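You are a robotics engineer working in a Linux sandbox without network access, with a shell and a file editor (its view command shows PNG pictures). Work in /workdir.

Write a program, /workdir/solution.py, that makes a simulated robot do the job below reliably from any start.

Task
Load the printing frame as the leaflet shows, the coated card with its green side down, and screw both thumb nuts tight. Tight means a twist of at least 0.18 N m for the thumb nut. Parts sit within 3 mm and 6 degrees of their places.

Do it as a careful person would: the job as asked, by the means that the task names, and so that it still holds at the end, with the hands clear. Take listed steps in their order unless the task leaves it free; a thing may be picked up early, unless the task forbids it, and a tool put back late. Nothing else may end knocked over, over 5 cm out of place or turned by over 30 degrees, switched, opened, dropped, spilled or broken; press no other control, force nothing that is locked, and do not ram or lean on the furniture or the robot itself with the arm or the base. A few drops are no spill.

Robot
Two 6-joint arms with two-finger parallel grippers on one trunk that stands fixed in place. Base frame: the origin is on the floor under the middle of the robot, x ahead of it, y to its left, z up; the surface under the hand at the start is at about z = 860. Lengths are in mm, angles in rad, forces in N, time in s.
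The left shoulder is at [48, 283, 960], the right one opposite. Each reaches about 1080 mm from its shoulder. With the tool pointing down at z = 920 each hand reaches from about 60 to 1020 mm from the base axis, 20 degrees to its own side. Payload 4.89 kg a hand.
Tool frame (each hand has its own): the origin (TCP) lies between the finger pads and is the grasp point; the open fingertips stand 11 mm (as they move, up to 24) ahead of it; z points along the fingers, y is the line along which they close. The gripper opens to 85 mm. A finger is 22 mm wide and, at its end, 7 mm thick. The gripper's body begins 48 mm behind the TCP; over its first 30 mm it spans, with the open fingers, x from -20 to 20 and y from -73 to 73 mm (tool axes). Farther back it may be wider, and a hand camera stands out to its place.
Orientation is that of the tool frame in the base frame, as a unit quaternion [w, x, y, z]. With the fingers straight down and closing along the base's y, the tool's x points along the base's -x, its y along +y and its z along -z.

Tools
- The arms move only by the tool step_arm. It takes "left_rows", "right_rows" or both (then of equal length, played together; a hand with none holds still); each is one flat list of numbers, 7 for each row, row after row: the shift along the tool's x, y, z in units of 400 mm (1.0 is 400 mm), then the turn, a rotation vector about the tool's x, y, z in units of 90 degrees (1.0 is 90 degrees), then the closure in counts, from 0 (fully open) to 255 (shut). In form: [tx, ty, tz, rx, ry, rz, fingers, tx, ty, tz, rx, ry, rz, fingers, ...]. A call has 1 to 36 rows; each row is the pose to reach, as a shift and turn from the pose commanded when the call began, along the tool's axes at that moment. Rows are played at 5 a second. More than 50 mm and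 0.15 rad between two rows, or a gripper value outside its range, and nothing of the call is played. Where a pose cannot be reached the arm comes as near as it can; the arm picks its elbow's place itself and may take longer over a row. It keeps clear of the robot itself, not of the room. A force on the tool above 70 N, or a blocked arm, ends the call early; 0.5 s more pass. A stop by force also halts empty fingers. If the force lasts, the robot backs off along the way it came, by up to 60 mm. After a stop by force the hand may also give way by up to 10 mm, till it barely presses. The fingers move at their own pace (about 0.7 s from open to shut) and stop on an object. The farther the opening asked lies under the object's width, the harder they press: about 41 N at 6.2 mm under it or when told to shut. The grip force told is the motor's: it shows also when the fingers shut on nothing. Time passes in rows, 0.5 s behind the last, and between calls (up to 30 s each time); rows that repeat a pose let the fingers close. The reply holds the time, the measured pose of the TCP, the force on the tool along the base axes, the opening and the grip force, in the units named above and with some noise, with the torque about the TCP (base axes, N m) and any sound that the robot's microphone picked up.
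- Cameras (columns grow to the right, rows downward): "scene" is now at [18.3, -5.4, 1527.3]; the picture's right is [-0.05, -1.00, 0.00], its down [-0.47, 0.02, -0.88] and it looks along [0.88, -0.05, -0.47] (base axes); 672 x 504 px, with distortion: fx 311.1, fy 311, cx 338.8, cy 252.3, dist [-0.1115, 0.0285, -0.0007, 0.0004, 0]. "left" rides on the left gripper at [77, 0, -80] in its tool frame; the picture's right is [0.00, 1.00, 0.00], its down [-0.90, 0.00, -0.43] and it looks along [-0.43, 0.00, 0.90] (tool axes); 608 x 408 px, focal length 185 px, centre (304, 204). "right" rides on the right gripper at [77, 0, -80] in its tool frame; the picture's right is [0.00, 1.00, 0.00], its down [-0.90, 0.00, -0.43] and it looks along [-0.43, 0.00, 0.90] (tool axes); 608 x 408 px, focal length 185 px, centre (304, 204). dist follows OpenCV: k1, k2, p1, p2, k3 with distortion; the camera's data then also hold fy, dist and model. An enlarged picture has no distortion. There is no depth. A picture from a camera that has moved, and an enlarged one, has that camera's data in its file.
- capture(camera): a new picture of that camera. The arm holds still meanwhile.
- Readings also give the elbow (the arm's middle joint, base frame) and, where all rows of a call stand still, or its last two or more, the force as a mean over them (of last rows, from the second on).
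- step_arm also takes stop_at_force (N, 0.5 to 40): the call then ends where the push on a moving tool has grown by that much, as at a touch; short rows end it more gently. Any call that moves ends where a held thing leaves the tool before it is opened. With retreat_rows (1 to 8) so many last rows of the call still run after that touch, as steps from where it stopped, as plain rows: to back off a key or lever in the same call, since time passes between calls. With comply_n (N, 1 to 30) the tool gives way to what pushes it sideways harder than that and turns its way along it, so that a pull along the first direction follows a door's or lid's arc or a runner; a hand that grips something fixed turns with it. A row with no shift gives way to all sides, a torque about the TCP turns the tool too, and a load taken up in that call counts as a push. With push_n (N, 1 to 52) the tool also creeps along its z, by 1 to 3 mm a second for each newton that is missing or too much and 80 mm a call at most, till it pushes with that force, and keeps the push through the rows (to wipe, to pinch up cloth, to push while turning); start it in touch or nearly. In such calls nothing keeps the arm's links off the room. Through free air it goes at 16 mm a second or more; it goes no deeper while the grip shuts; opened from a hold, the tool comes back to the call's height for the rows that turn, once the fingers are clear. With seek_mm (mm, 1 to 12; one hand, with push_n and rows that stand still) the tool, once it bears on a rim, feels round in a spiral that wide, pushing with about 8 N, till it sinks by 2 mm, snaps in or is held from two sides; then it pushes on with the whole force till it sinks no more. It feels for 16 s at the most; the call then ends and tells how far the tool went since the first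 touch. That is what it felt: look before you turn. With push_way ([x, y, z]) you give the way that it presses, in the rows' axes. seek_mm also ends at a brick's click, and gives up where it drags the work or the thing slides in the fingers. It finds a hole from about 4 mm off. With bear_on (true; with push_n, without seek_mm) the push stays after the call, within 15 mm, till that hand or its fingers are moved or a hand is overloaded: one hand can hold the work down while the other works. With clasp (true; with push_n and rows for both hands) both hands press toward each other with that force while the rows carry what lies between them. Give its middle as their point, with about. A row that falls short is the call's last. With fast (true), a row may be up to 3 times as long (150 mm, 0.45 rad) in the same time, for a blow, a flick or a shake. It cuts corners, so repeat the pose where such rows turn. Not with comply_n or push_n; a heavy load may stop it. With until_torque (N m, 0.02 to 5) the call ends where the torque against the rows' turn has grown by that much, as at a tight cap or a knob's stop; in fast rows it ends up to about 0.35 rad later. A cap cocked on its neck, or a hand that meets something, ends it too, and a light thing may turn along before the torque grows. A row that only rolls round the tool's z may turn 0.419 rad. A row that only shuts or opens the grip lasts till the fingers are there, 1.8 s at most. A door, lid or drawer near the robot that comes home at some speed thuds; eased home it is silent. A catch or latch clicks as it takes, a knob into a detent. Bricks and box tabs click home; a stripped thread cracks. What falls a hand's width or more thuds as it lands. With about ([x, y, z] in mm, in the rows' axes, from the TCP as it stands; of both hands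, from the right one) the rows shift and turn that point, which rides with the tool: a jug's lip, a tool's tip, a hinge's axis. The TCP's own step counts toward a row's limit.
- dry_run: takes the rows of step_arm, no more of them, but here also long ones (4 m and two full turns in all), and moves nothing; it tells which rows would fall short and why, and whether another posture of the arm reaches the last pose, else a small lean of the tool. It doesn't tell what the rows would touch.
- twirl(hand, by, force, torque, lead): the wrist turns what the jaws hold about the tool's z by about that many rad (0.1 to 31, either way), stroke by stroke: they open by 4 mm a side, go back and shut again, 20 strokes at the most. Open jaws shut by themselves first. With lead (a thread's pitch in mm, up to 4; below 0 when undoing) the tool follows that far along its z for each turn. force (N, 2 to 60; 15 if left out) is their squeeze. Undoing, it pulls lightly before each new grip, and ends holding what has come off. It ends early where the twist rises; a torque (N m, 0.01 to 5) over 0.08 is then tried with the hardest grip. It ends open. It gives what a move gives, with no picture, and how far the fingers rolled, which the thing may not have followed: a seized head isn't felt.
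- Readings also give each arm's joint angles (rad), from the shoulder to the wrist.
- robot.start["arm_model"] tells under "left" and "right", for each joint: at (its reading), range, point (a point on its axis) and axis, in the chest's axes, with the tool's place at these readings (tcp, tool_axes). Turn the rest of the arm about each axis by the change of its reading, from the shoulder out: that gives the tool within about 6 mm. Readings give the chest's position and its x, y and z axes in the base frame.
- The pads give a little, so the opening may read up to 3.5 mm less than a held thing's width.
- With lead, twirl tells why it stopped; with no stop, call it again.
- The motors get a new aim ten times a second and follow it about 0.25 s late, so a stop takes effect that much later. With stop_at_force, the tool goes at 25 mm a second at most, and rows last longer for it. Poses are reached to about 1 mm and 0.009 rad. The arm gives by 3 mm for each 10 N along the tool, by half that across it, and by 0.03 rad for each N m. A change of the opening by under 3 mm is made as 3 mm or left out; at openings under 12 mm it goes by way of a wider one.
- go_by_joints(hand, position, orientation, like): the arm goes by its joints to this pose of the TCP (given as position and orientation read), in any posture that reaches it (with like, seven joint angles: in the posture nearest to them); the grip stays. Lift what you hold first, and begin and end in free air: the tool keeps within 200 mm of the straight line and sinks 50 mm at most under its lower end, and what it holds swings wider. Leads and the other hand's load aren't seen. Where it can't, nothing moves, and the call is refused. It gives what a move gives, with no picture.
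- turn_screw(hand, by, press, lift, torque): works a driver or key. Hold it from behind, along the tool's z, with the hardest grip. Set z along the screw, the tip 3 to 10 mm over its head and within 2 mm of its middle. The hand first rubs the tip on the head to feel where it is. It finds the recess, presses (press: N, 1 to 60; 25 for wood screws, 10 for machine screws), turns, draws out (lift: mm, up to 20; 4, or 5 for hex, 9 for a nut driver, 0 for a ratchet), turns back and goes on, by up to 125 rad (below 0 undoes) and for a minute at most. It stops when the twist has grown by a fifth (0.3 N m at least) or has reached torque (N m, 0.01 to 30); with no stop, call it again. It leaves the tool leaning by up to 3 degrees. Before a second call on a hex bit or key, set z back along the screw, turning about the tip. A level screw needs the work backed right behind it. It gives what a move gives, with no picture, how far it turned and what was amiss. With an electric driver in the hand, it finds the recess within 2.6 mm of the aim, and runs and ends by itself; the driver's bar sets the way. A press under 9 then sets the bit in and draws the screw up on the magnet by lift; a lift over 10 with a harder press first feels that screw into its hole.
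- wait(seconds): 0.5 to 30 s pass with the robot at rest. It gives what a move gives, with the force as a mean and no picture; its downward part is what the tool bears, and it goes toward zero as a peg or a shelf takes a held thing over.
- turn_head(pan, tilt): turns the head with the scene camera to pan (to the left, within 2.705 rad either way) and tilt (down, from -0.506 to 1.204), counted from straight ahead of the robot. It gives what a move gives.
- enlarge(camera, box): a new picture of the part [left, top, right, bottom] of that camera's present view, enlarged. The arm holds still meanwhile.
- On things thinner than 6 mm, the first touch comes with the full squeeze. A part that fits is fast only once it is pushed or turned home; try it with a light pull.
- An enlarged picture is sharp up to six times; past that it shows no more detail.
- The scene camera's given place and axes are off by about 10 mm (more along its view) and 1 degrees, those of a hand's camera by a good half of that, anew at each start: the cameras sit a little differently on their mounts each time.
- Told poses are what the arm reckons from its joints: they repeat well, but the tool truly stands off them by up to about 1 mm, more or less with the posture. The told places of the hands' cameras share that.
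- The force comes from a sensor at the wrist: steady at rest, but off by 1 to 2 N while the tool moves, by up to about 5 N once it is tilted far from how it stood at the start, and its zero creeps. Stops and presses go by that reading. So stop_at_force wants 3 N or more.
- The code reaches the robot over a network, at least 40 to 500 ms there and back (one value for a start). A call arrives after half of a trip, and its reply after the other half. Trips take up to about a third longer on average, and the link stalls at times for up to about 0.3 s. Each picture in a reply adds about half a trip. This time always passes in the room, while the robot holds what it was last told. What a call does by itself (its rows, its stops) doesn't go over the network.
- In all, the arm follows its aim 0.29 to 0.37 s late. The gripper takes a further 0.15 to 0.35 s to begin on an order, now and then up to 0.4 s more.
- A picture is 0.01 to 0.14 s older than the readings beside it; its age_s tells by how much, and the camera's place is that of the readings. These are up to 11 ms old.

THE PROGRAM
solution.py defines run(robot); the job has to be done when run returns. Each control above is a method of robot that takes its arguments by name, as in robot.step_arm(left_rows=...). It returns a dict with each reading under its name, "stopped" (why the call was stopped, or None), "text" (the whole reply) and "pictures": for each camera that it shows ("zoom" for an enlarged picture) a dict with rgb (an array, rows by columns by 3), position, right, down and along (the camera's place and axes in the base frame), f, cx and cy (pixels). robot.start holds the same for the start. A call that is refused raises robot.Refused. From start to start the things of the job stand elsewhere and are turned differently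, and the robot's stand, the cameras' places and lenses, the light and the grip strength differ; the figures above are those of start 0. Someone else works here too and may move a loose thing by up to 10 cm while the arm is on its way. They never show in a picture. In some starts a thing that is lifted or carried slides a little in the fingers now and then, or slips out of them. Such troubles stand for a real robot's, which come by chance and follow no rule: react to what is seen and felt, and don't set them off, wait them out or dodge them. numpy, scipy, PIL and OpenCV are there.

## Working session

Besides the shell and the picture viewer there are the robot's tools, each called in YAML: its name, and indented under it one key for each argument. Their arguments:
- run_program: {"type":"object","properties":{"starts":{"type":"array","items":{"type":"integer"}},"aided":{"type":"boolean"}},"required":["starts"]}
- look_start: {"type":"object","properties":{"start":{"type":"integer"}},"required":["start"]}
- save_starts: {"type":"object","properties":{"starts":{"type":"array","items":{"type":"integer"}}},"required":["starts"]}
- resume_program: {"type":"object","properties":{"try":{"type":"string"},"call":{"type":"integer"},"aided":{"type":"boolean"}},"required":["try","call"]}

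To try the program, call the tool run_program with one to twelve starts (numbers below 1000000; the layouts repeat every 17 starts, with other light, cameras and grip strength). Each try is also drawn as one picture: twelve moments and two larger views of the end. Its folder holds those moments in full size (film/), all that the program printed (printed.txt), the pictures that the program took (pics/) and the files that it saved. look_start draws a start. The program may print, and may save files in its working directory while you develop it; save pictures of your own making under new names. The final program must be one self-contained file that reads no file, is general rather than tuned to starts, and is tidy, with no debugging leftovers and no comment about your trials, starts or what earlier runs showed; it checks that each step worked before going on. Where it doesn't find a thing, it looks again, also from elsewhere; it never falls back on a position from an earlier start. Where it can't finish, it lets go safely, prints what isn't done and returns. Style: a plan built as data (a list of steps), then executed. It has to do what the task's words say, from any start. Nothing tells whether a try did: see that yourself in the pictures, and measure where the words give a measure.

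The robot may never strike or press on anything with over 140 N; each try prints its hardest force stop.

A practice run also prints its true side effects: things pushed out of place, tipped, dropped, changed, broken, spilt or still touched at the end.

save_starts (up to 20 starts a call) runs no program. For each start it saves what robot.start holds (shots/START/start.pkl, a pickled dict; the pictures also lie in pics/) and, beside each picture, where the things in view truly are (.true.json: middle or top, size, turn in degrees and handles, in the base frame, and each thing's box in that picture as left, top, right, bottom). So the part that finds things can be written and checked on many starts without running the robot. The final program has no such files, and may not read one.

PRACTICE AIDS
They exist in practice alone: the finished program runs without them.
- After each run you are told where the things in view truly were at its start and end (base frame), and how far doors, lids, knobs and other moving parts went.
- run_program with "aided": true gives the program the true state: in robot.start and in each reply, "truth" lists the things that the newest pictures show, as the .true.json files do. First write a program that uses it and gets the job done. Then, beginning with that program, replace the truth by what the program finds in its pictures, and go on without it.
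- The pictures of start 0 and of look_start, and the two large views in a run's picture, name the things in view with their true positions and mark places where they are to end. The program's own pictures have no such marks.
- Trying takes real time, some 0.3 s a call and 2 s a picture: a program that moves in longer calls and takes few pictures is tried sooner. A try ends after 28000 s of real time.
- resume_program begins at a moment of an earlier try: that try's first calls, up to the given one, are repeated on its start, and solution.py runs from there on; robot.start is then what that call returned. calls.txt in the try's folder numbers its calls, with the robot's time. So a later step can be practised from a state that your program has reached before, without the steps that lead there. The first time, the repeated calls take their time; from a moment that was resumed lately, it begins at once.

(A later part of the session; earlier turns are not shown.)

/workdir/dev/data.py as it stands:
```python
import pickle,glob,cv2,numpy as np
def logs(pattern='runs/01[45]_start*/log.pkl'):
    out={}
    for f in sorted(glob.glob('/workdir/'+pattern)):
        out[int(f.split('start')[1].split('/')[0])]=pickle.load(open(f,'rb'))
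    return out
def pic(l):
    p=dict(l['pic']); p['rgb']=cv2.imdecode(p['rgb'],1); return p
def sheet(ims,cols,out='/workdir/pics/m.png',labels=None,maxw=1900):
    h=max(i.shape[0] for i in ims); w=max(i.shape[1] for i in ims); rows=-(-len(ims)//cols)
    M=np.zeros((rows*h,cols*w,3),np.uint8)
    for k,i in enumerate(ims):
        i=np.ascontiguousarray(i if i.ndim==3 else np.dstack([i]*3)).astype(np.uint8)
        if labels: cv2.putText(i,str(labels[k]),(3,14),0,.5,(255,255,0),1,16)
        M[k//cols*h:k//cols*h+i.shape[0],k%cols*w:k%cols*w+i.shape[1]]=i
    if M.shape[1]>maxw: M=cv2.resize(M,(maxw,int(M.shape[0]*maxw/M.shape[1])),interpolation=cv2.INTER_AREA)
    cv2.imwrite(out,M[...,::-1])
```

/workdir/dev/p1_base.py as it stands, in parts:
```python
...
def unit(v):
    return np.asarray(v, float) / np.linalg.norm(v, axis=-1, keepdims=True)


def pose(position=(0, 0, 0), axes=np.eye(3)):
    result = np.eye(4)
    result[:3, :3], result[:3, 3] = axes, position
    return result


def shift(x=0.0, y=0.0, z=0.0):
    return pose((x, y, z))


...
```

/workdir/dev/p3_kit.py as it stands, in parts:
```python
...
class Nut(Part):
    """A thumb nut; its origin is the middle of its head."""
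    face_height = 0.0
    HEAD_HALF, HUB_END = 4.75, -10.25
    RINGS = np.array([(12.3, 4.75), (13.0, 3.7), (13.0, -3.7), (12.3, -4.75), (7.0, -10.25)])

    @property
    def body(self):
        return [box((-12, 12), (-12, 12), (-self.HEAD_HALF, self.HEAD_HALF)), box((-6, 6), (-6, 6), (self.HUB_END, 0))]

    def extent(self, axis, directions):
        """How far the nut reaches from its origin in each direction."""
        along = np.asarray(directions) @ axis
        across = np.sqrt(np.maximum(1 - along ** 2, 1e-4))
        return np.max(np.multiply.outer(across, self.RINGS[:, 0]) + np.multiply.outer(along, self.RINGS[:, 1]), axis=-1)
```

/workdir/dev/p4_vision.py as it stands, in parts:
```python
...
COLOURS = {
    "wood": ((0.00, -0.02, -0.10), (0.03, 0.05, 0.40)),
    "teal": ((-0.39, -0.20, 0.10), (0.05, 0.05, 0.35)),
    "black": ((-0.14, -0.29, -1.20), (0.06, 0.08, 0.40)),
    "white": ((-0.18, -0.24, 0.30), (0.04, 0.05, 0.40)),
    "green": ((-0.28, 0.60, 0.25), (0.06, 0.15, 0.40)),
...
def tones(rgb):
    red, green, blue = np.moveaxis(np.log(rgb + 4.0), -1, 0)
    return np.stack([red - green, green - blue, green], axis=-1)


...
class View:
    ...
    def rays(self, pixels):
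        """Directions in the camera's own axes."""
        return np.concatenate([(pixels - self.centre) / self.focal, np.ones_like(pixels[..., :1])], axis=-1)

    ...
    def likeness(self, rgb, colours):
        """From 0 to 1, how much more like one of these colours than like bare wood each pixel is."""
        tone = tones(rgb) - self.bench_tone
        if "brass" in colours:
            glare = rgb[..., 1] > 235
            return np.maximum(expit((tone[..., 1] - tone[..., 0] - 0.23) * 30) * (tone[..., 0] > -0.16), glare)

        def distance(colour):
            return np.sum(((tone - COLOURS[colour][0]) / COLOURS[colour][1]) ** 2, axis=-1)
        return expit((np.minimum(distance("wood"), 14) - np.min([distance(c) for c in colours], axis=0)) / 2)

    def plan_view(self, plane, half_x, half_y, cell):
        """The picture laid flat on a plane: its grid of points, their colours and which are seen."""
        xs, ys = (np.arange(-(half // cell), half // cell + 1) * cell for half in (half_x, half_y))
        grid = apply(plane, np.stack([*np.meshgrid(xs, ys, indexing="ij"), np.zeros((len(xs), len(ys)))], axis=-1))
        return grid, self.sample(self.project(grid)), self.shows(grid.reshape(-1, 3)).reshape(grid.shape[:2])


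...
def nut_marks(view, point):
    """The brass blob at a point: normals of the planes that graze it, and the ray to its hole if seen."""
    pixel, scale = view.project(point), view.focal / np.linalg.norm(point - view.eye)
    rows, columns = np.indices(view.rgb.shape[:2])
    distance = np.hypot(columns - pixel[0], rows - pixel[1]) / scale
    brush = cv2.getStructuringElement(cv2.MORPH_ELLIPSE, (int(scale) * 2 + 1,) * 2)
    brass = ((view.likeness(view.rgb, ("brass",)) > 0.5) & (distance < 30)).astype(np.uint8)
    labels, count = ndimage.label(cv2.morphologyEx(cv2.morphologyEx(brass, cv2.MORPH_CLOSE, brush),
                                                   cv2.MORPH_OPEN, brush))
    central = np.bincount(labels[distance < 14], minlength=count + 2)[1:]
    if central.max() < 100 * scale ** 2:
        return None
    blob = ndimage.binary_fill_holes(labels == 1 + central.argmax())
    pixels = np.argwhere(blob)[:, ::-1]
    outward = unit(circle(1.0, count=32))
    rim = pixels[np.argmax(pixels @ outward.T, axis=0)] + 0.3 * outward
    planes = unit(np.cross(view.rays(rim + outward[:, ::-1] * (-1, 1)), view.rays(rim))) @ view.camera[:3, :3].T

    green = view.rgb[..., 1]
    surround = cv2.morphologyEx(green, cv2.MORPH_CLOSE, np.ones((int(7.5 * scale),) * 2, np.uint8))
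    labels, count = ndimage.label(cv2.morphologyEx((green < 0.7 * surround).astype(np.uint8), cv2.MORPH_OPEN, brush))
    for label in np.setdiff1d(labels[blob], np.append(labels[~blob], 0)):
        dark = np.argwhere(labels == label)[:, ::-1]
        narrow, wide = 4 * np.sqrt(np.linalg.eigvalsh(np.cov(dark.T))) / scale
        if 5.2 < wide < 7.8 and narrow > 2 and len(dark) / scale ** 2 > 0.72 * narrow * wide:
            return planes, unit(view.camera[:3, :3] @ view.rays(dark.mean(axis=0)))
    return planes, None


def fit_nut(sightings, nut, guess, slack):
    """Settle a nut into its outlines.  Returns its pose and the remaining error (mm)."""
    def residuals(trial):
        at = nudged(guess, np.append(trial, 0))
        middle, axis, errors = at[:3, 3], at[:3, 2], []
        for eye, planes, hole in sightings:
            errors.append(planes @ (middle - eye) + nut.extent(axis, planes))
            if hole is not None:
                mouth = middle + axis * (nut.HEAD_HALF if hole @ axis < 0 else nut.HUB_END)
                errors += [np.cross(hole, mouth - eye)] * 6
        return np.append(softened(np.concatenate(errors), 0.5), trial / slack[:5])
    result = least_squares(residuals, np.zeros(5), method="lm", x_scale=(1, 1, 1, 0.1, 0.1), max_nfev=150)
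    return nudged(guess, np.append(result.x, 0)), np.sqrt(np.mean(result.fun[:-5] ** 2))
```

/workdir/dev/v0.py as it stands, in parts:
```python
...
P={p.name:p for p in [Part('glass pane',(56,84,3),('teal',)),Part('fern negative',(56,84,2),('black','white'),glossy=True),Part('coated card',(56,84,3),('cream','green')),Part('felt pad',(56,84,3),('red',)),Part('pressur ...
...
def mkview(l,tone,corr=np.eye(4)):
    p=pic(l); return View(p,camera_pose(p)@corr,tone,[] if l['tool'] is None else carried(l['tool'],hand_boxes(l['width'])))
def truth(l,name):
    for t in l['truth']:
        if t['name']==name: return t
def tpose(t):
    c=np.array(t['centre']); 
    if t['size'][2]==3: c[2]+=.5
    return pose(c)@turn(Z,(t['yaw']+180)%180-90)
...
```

View /workdir/pics/m.png

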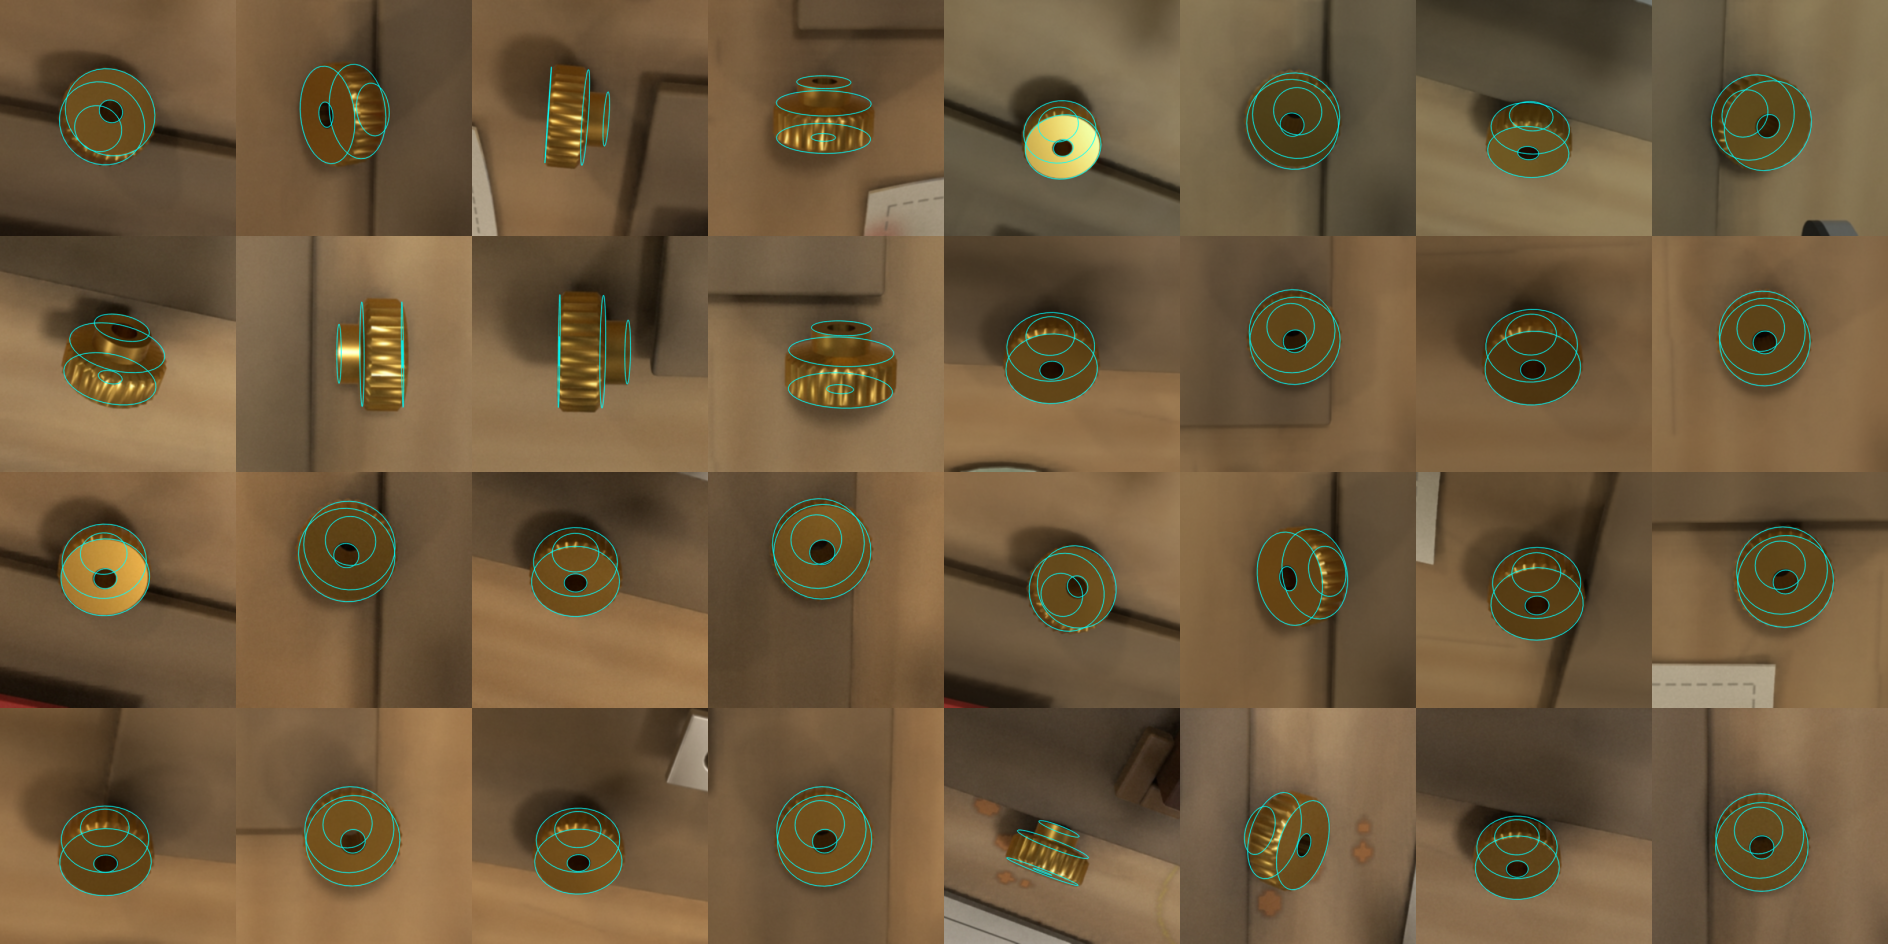

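```bash
cd /workdir/dev; python3 - <<'E'
s=open('p4_vision.py').read()
a=s.index("    for label in np.setdiff1d"); b=s.index("def fit_nut")
s=s[:a]+'''    for label in np.setdiff1d(labels[blob], np.append(labels[~blob], 0)):
        dark = labels == label
        near = cv2.dilate(dark.astype(np.uint8), brush)
        border = cv2.dilate(near, brush) > near
        pixels = np.argwhere(dark)[:, ::-1]
        narrow, wide = 4 * np.sqrt(np.linalg.eigvalsh(np.cov(pixels.T))) / scale
        if 5.2 < wide < 7.8 and narrow > 2 and np.percentile(green[border], 10) > 1.3 * np.median(green[dark]):
            return planes, unit(view.camera[:3, :3] @ view.rays(pixels.mean(axis=0)))
    return planes, None


'''+s[b:]
s=s.replace("glare = rgb[..., 1] > 235\n","glare = (rgb[..., 1] > 235) & (rgb[..., 2] < 0.85 * rgb[..., 1])\n")
open('p4_vision.py','w').write(s)
s=open('p3_kit.py').read()
s=s.replace("[(12.3, 4.75), (13.0, 3.7), (13.0, -3.7), (12.3, -4.75), (7.0, -10.25)]","[(12.2, HEAD_HALF), (12.75, 3.7), (12.75, -3.7), (12.2, -HEAD_HALF), (7.0, HUB_END)]")
open('p3_kit.py','w').write(s)
E
python3 v4.py | grep -v survey
cat > v6.py <<'E'
exec(open('v0.py').read())
D=logs(); CAL=pickle.load(open('cal.pkl','rb')); R={}; ims=[]
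for s,L in D.items():
    for l in L:
        k,_,n=l['tag'].partition(' ')
        if l['cam']=='scene' or k in('ho','ho2','holook','lost'): continue
        corr,tn=CAL[s,l['cam']]; v=mkview(l,tn,corr)
        for t in l['truth']:
            if t['name'] in P and (k=='survey' or t['name']==n) and not 5<t['tilt']<175:
                p=P[t['name']]; g,rgb,seen=v.plan_view(tpose(t)@shift(z=p.face_height),p.size[0]/2-5,p.size[1]/2-6,2)
                if seen.mean()>.7:
                    f=tones(rgb[seen])-tn
                    if p.glossy: o=np.argsort(f[:,2]); R.setdefault('black',[]).append(f[o[:len(o)//2]]); R.setdefault('white',[]).append(f[o[-len(o)//10:]])
                    else: R.setdefault(t['name']+('pale' if t['tilt']>90 else ''),[]).append(f)
            if t['name']=='printing frame' and k in('survey','placed') and n!='pressure bar':
                for y in(-58,58):
                  for x in(-25,25):
                    g,rgb,seen=v.plan_view(pose([t['centre'][0]+x,t['centre'][1]+y,886]),14,7,2)
                    if seen.mean()>.7: R.setdefault('frame',[]).append(tones(rgb[seen])-tn)
        if k=='survey':
            F=np.array([x for l2 in L[:9] for x in l2['truth'] if x['name']=='glass pane'][0]['centre'])-[10,245,0]
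            for nm,c in(('board',[-100,0,-11]),('table',[-195,0,-19]),('table2',[105,0,-19])):
                g,rgb,seen=v.plan_view(pose(F+c),15,60 if nm=='board' else 250,4)
                if seen.mean()>.3: R.setdefault(nm,[]).append(tones(rgb[seen])-tn)
            g,rgb,seen=v.plan_view(pose(F+[-45,0,-19]),260,520,3); d=(((tones(rgb)-tn-COLOURS['wood'][0])/COLOURS['wood'][1])[...,:2]**2).sum(-1)
            if len(ims)<16 and s in(11,2,100,103): ims+=[(rgb*seen[...,None])[::-1,::-1],((d>10)*seen*255)[::-1,::-1]]
for k,r in R.items():
    a=np.vstack(r); m=np.array([np.median(x,0) for x in r]); print(f'{k:18s}',len(r),'med',np.median(a,0),'p2',np.percentile(a,2,0),'p98',np.percentile(a,98,0),'pic min',m.min(0),'max',m.max(0))
sheet(ims,4)
ims=[]
for s in (108,103):
  for l in D[s]:
    if l['tag'] in('lift felt pad','look pressure bar','lift glass pane','look glass pane','lift pressure bar'):
        corr,tn=CAL[s,l['cam']]; v=mkview(l,tn,corr); T=tpose(truth(l,l['tag'].partition(' ')[2])); T[2,3]=878
        g,rgb,seen=v.plan_view(T,50,70,.25); rgb=rgb*1.4; rgb[::40]*=.7; rgb[:,::40]*=.7; ims.append(np.clip(rgb,0,255))
sheet(ims[:6],3,out='/workdir/pics/m2.png')
E
python3 v6.py
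```

```text
   [ 703. -271.  871.] tilt 56 -> 55.6 err [ 1.04 -0.17 -0.1 ] rms 0.22 2nd 0.44 (166) [True, True] 0.3
   [ 717. -360.  873.] tilt 90 -> 89.0 err [ 0.86  0.07 -0.28] rms 0.20 2nd 0.42 (34) [False, False] 0.2
   [ 701. -111.  868.] tilt 7 -> 9.6 err [-1.21  1.05 -0.01] rms 0.21 2nd 0.41 (170) [True, True] 0.2
   [959. -90. 868.] tilt 7 -> 8.1 err [-0.6   1.22  0.16] rms 0.14 2nd 0.42 (166) [True, True] 0.3
   [ 913. -225.  873.] tilt 90 -> 88.5 err [ 0.52 -2.6  -0.76] rms 0.29 2nd 0.48 (152) [False, False] 0.2
   [ 889. -403.  873.] tilt 90 -> 89.0 err [-0.17 -3.44 -0.08] rms 0.18 2nd 0.54 (147) [False, False] 0.2
   [ 888. -358.  875.] tilt 0 -> 1.4 err [-1.   -0.69  2.19] rms 0.17 2nd 0.36 (177) [True, True] 0.2
   [ 885. -433.  867.] tilt 0 -> 1.2 err [-1.25 -1.    2.12] rms 0.16 2nd 0.34 (177) [True, True] 0.2
   [ 701. -227.  868.] tilt 7 -> 8.9 err [-0.37 -0.54  1.58] rms 0.20 2nd 0.39 (175) [True, True] 0.2
   [ 939. -154.  875.] tilt 0 -> 1.7 err [-0.06 -0.9   1.5 ] rms 0.19 2nd 0.36 (175) [True, True] 0.2
   [ 652. -211.  870.] tilt 49 -> 48.8 err [1.14 0.03 0.49] rms 0.21 2nd 0.44 (157) [True, True] 0.2
   [ 829. -304.  867.] tilt 0 -> 0.9 err [1.34 0.14 0.74] rms 0.18 2nd 0.37 (176) [True, True] 0.2
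   [ 892. -288.  875.] tilt 0 -> 2.3 err [0.08 0.22 0.38] rms 0.21 2nd 0.38 (177) [True, True] 0.2
   [ 880. -223.  875.] tilt 0 -> 2.0 err [ 0.45  0.18 -0.14] rms 0.19 2nd 0.38 (177) [True, True] 0.2
   [909. -57. 870.] tilt 47 -> 48.2 err [ 0.56 -0.84 -1.01] rms 0.18 2nd 0.52 (147) [False, True] 0.3
   [ 914. -195.  867.] tilt 0 -> 1.2 err [ 1.11 -0.91 -0.2 ] rms 0.16 2nd 0.36 (177) [True, True] 0.2
glass pane         66 med [-0.38 -0.16  0.23] p2 [-0.41 -0.19  0.03] p98 [-0.27 -0.1   0.42] pic min [-0.4  -0.18  0.02] max [-0.28 -0.12  0.41]
black              59 med [-0.14 -0.26 -1.1 ] p2 [-0.17 -0.31 -1.58] p98 [-0.09 -0.17 -0.67] pic min [-0.16 -0.29 -1.46] max [-0.12 -0.23 -0.69]
white              59 med [-0.17 -0.21  0.4 ] p2 [-0.19 -0.25  0.09] p98 [-0.14 -0.17  0.74] pic min [-0.19 -0.24  0.1 ] max [-0.15 -0.18  0.66]
coated card        66 med [-0.27  0.64  0.37] p2 [-0.29  0.57 -0.08] p98 [-0.24  0.77  0.55] pic min [-0.28  0.58 -0.07] max [-0.25  0.75  0.53]
pressure back      46 med [0.16 0.23 0.12] p2 [ 0.09  0.09 -0.42] p98 [0.2  0.29 0.35] pic min [ 0.1   0.11 -0.17] max [0.19 0.26 0.29]
pressure bar       45 med [-0.14 -0.19  0.12] p2 [-0.19 -0.26 -0.62] p98 [-0.01  0.01  0.92] pic min [-0.17 -0.26 -0.31] max [-0.12 -0.15  0.83]
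frame              194 med [ 0.09 -0.1  -0.4 ] p2 [-0.05 -0.21 -1.15] p98 [0.21 0.09 0.09] pic min [-0.16 -0.27 -1.14] max [0.21 0.06 0.16]
board              16 med [-0.01 -0.01 -0.02] p2 [-0.03 -0.04 -0.4 ] p98 [0.02 0.03 0.09] pic min [-0.02 -0.03 -0.17] max [0.   0.01 0.04]
table              11 med [0.02 0.06 0.22] p2 [-0.01  0.01 -0.16] p98 [0.06 0.11 0.36] pic min [0.   0.04 0.13] max [0.04 0.07 0.28]
table2             16 med [0.02 0.05 0.22] p2 [-0.04 -0.04 -0.14] p98 [0.08 0.26 0.32] pic min [0.01 0.03 0.09] max [0.02 0.07 0.27]
felt pad           71 med [ 0.86 -0.16 -0.8 ] p2 [ 0.76 -0.2  -1.22] p98 [ 0.96 -0.1  -0.52] pic min [ 0.82 -0.18 -1.11] max [ 0.92 -0.13 -0.56]
coated cardpale    21 med [-0.14 -0.17  0.57] p2 [-0.15 -0.19  0.22] p98 [-0.12 -0.14  0.71] pic min [-0.14 -0.19  0.43] max [-0.13 -0.16  0.67]
```

View /workdir/pics/m.png

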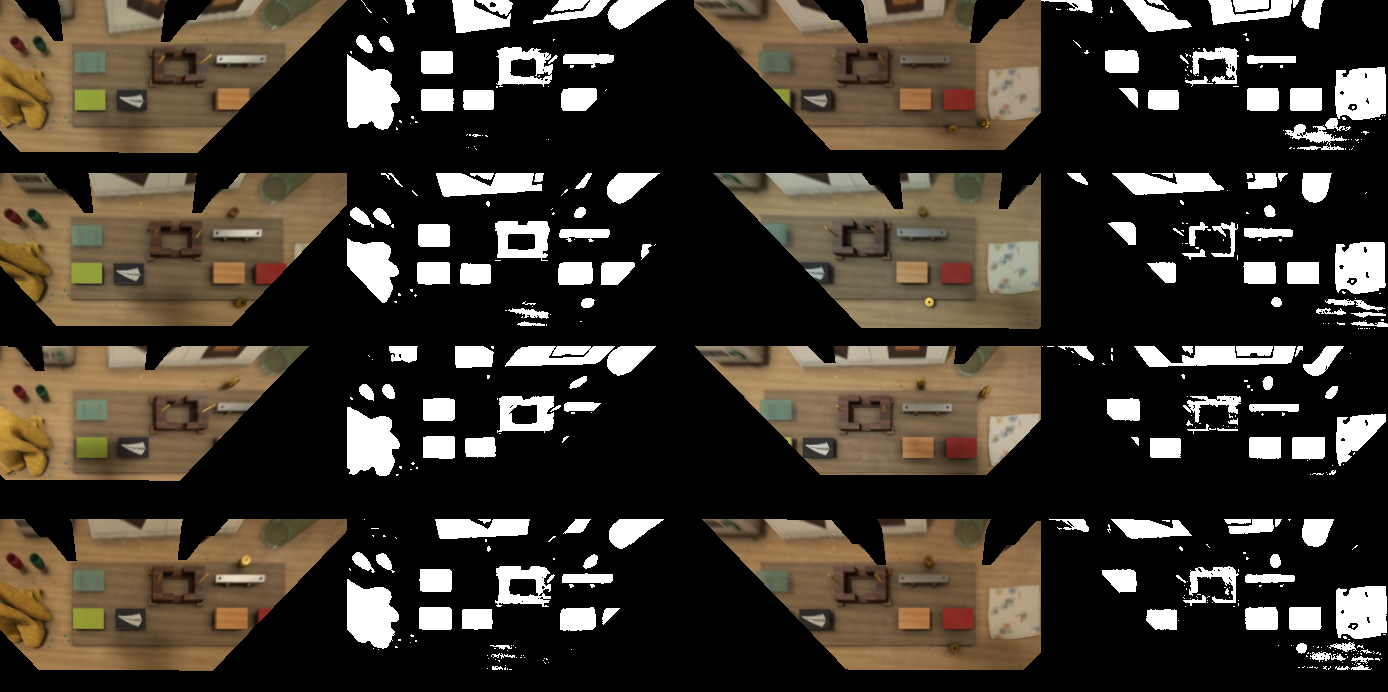

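View /workdir/pics/m2.png

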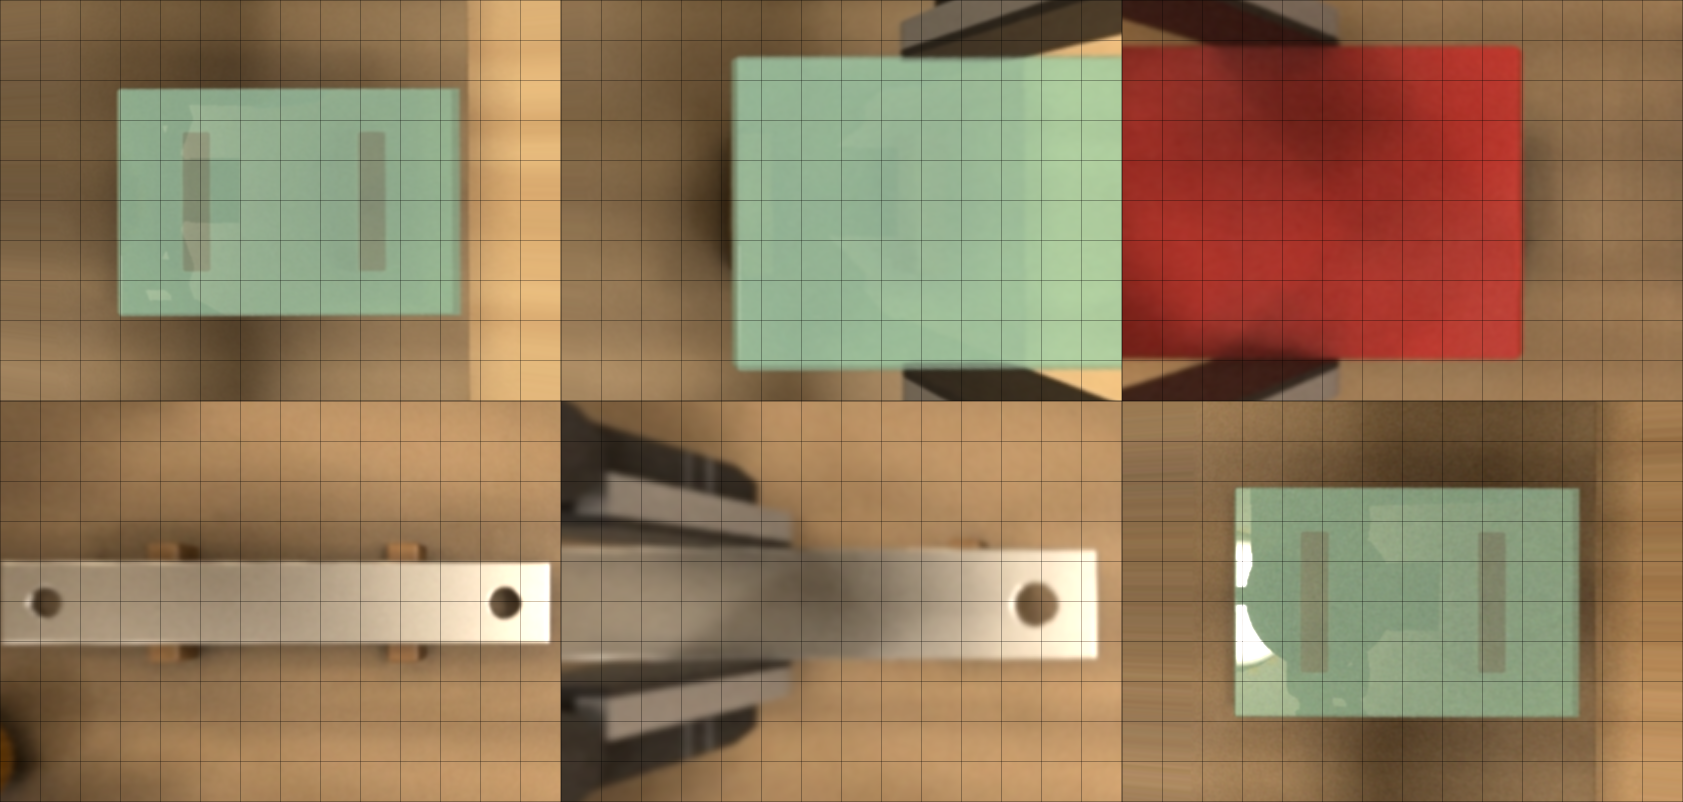

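```bash
cd /workdir; ls dev; ls runs | tail -30; cat dev/p1_base.py dev/p2_arm.py
```

```text
cal.pkl
col.py
col2.py
collect.py
data.py
k1.py
kin.py
lib0.py
meas.py
mont.py
p1_base.py
p2_arm.py
p3_kit.py
p4_vision.py
t1.py
t2.py
t3.py
t4.py
t5.py
t6.py
t7.py
v0.py
v1.py
v2.py
v3.py
v4.py
v5.py
v6.py
002_start0
003_start4
004_start11
004_start15
004_start3
005_start4
006_start4
007_start4
008_start4
009_start4
010_start4
011_start4
012_start4
013_start4
014_start11
014_start2
015_start100
015_start101
015_start103
015_start105
015_start108
015_start109
"""Load the printing frame and screw its two thumb nuts tight.

Lengths are in mm and angles in degrees unless a name says otherwise.  A pose is a 4 x 4 matrix.
A flat part has x across it, y along it and z out of its upper face; a nut has z out of its head.
"""
from dataclasses import dataclass
from functools import cached_property
from itertools import product

import cv2
import numpy as np
from scipy import ndimage
from scipy.optimize import least_squares
from scipy.spatial.transform import Rotation
from scipy.special import expit

X, Y, Z = np.eye(3)


class Trouble(Exception):
    """A step did not work out."""


# ---------------------------------------------------------------- geometry

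def unit(v):
    return np.asarray(v, float) / np.linalg.norm(v, axis=-1, keepdims=True)


def pose(position=(0, 0, 0), axes=np.eye(3)):
    result = np.eye(4)
    result[:3, :3], result[:3, 3] = axes, position
    return result


def shift(x=0.0, y=0.0, z=0.0):
    return pose((x, y, z))


def spin(rotation_vector):
    return pose(axes=cv2.Rodrigues(np.array(rotation_vector, float))[0])


def turn(axis, degrees):
    return spin(np.asarray(axis) * np.radians(degrees))


def inverse(a):
    return pose(-a[:3, :3].T @ a[:3, 3], a[:3, :3].T)


def apply(a, points):
    return np.asarray(points, float) @ a[:3, :3].T + a[:3, 3]


def rotation_vector(a):
    return Rotation.from_matrix(a[:3, :3]).as_rotvec()


def nudged(a, change):
    """The pose a, shifted by change[:3] and turned by change[3:] (rad) in its own axes."""
    return a @ pose(change[:3]) @ spin(change[3:])


def gap(a, b):
    """Distance and angle between two poses."""
    between = inverse(a) @ b
    return np.linalg.norm(between[:3, 3]), np.degrees(np.linalg.norm(rotation_vector(between)))


def angle(u, v):
    return np.degrees(np.arccos(np.clip(unit(u) @ unit(v), -1, 1)))


def yaw_of(a):
    return np.degrees(np.arctan2(-a[0, 1], a[1, 1]))


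def upright(position, axis):
    """The pose at a position whose z is swung the shortest way onto an axis."""
    side = np.cross(Z, axis)
    swing = turn(unit(side) if np.linalg.norm(side) > 1e-9 else X, angle(Z, axis))
    return pose(position) @ swing


def pointing_down(yaw, lean=0.0):
    """Tool axes.  A positive lean swings the fingers toward the camera's side, raising the camera."""
    return turn(Z, yaw) @ turn(Y, 180 + lean)


# ---------------------------------------------------------------- arms

UPPER_ARM, FOREARM, WRIST_LINK, HAND_LENGTH, ARM_OFFSET = 425.0, 392.2, 99.7, 242.1, 133.3
FULL_OPENING = 85.3
SQUEEZE = 3.5


def fingertip_lead(opening):
    """How far the fingertips stand ahead of the tool's origin."""
    return np.sqrt(57.5 ** 2 - (opening / 2 - 5.5) ** 2) - 33.0


def swing_and_roll(tool):
    """Split tool axes into a swing away from straight down and a yaw about the vertical."""
    swing = upright((0, 0, 0), -tool[:3, 2])
    return rotation_vector(swing), yaw_of(inverse(swing) @ tool)


def poses_between(start, end, extra_roll, step, step_angle):
    (swing0, roll0), (swing1, roll1) = swing_and_roll(start), swing_and_roll(end)
    roll = (roll1 - roll0 + 180) % 360 - 180 + extra_roll
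    sweep = np.degrees(np.linalg.norm(swing1 - swing0))
    travel = end[:3, 3] - start[:3, 3]
    sweep = np.hypot(sweep, roll) + 0.4 * min(sweep, abs(roll))
    count = int(np.ceil(max(np.linalg.norm(travel) / step, sweep / step_angle, 1)))
    return [pose(start[:3, 3] + travel * t) @ spin(swing0 + (swing1 - swing0) * t)
            @ pointing_down(roll0 + roll * t) for t in np.arange(1, count + 1) / count]


class Arm:
    """One arm with its gripper: reach, paths and readings."""

    def __init__(self, robot, name, readings):
        self.robot, self.name, self.readings = robot, name, readings
        self.side = 1 if name == "left" else -1
        self.shoulder = np.add(robot.start["arm_model"][name]["point"][0], readings["chest position"])
        self.opening = FULL_OPENING

    @property
    def tool(self):
        w, x, y, z = self.readings[f"{self.name}_orientation"]
        return pose(self.readings[f"{self.name}_position"], Rotation.from_quat([x, y, z, w]).as_matrix())

    @property
    def width(self):
        return self.readings[f"{self.name}_width"]

    @property
    def force(self):
        return np.array(self.readings[f"{self.name}_wrist_force"])

    def holds(self, width):
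        return abs(self.width - width) < 2.5 and self.readings[f"{self.name}_grasp_force"] > 3

    def heading(self, point):
        """The direction from the shoulder to a point."""
        dx, dy = (np.asarray(point) - self.shoulder)[:2]
        return np.degrees(np.arctan2(dy, dx))

    def posture(self, tool):
        """Reach to spare (mm), the wrist's bend and its roll at a tool pose."""
        wrist = tool[:3, 3] - HAND_LENGTH * tool[:3, 2] - self.shoulder
        radius = max(np.hypot(wrist[0], wrist[1]), ARM_OFFSET)
        pan = np.arctan2(wrist[1], wrist[0]) + self.side * np.arcsin(ARM_OFFSET / radius)
        inward = self.side * np.array([np.sin(pan), -np.cos(pan), 0.0])
        link = self.side * unit(np.cross(inward, tool[:3, 2]))
        stretch = np.linalg.norm(wrist - WRIST_LINK * link - ARM_OFFSET * inward)
        roll = np.degrees(np.arctan2(link @ tool[:3, 1], -link @ tool[:3, 0]))
        return min(UPPER_ARM + FOREARM - stretch, stretch - 200), angle(inward, tool[:3, 2]), roll

    def reaches(self, *tools, spare=10.0):
        return all(reach > spare and 20 < bend < 155 and abs(roll) < 163
                   for reach, bend, roll in map(self.posture, tools))

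    def path(self, start, end, step, step_angle):
        """Poses along a straight line, rolling whichever way the wrist allows."""
        for extra_roll in (0, -360, 360):
            poses = poses_between(start, end, extra_roll, step, step_angle)
            reach, bend, roll = np.array([self.posture(p) for p in [start] + poses]).T
            if reach[1:].min() > 1 and bend.min() > 10 and np.abs(roll[1:]).max() < 171 \
                    and np.abs(np.diff(roll)).max() < 45:
                return poses
        raise Trouble(f"the {self.name} arm has no way to {end[:3, 3].round()}")

    def play(self, rows, **options):
        """Play (pose, opening) rows.  Returns why the arm stopped early, or None."""
        origin = self.tool
        while rows:
            numbers = []
            for tool, opening in rows[:36]:
                change = inverse(origin) @ tool
                swing = rotation_vector(change)
                if numbers and np.linalg.norm(swing) > 2.8:
                    break
                closure = np.clip(255 * (1 - opening / FULL_OPENING), 0, 255)
                numbers += [*(change[:3, 3] / 400), *(swing / (np.pi / 2)), closure]
            origin, self.opening = rows[len(numbers) // 7 - 1]
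            rows = rows[len(numbers) // 7:]
            reply = self.robot.step_arm(**{f"{self.name}_rows": [float(n) for n in numbers]}, **options)
            self.readings.update(reply)
            if reply["stopped"]:
                return reply["stopped"]
        return None

    def move(self, *targets, step=40.0, step_angle=8.0, opening=None, **options):
        """Go through the targets in straight lines.  Returns why the arm stopped early, or None."""
        poses = [self.tool]
        for target in targets:
            poses += self.path(poses[-1], target, step, step_angle)
        opening = self.opening if opening is None else opening
        return self.play([(p, opening) for p in poses[1:] + poses[-1:]], **options)

    def go(self, *targets, within=3.0, **options):
        """Move through free air and make sure of arriving."""
        stopped = self.move(*targets, **options)
        for _ in range(3):
            distance, degrees = gap(self.tool, targets[-1])
            if stopped or distance > 12 or (distance < within and degrees < 1.0):
                break
            stopped = self.move(targets[-1])
        if stopped or gap(self.tool, targets[-1])[0] > 3 + within:
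            raise Trouble(f"the {self.name} hand did not arrive: {stopped}")

    def feel(self, target, force=4.0, step=2.0):
        """Creep toward a target.  Returns whether something was touched on the way."""
        return self.move(target, step=step, step_angle=2.0, stop_at_force=force) is not None

    def travel(self, target, height, **options):
        """Rise to a height, cross over and come down onto the target."""
        def raised(tool):
            lift = max(height - tool[2, 3], 0)
            back = -unit((tool[:3, 3] - self.shoulder) * (1, 1, 0))
            for retreat in range(0, 200, 10):
                if self.reaches(pose(lift * Z + retreat * back) @ tool, spare=4):
                    return pose(lift * Z + retreat * back) @ tool
            return shift(z=lift) @ tool
        self.go(raised(self.tool), raised(target), target, **options)

    def fingers(self, opening):
        self.play([(self.tool, opening)])

    def park(self):
        self.travel(shift(430, 390 * self.side, 1120) @ pointing_down(0), 1000, opening=FULL_OPENING, within=10)
```

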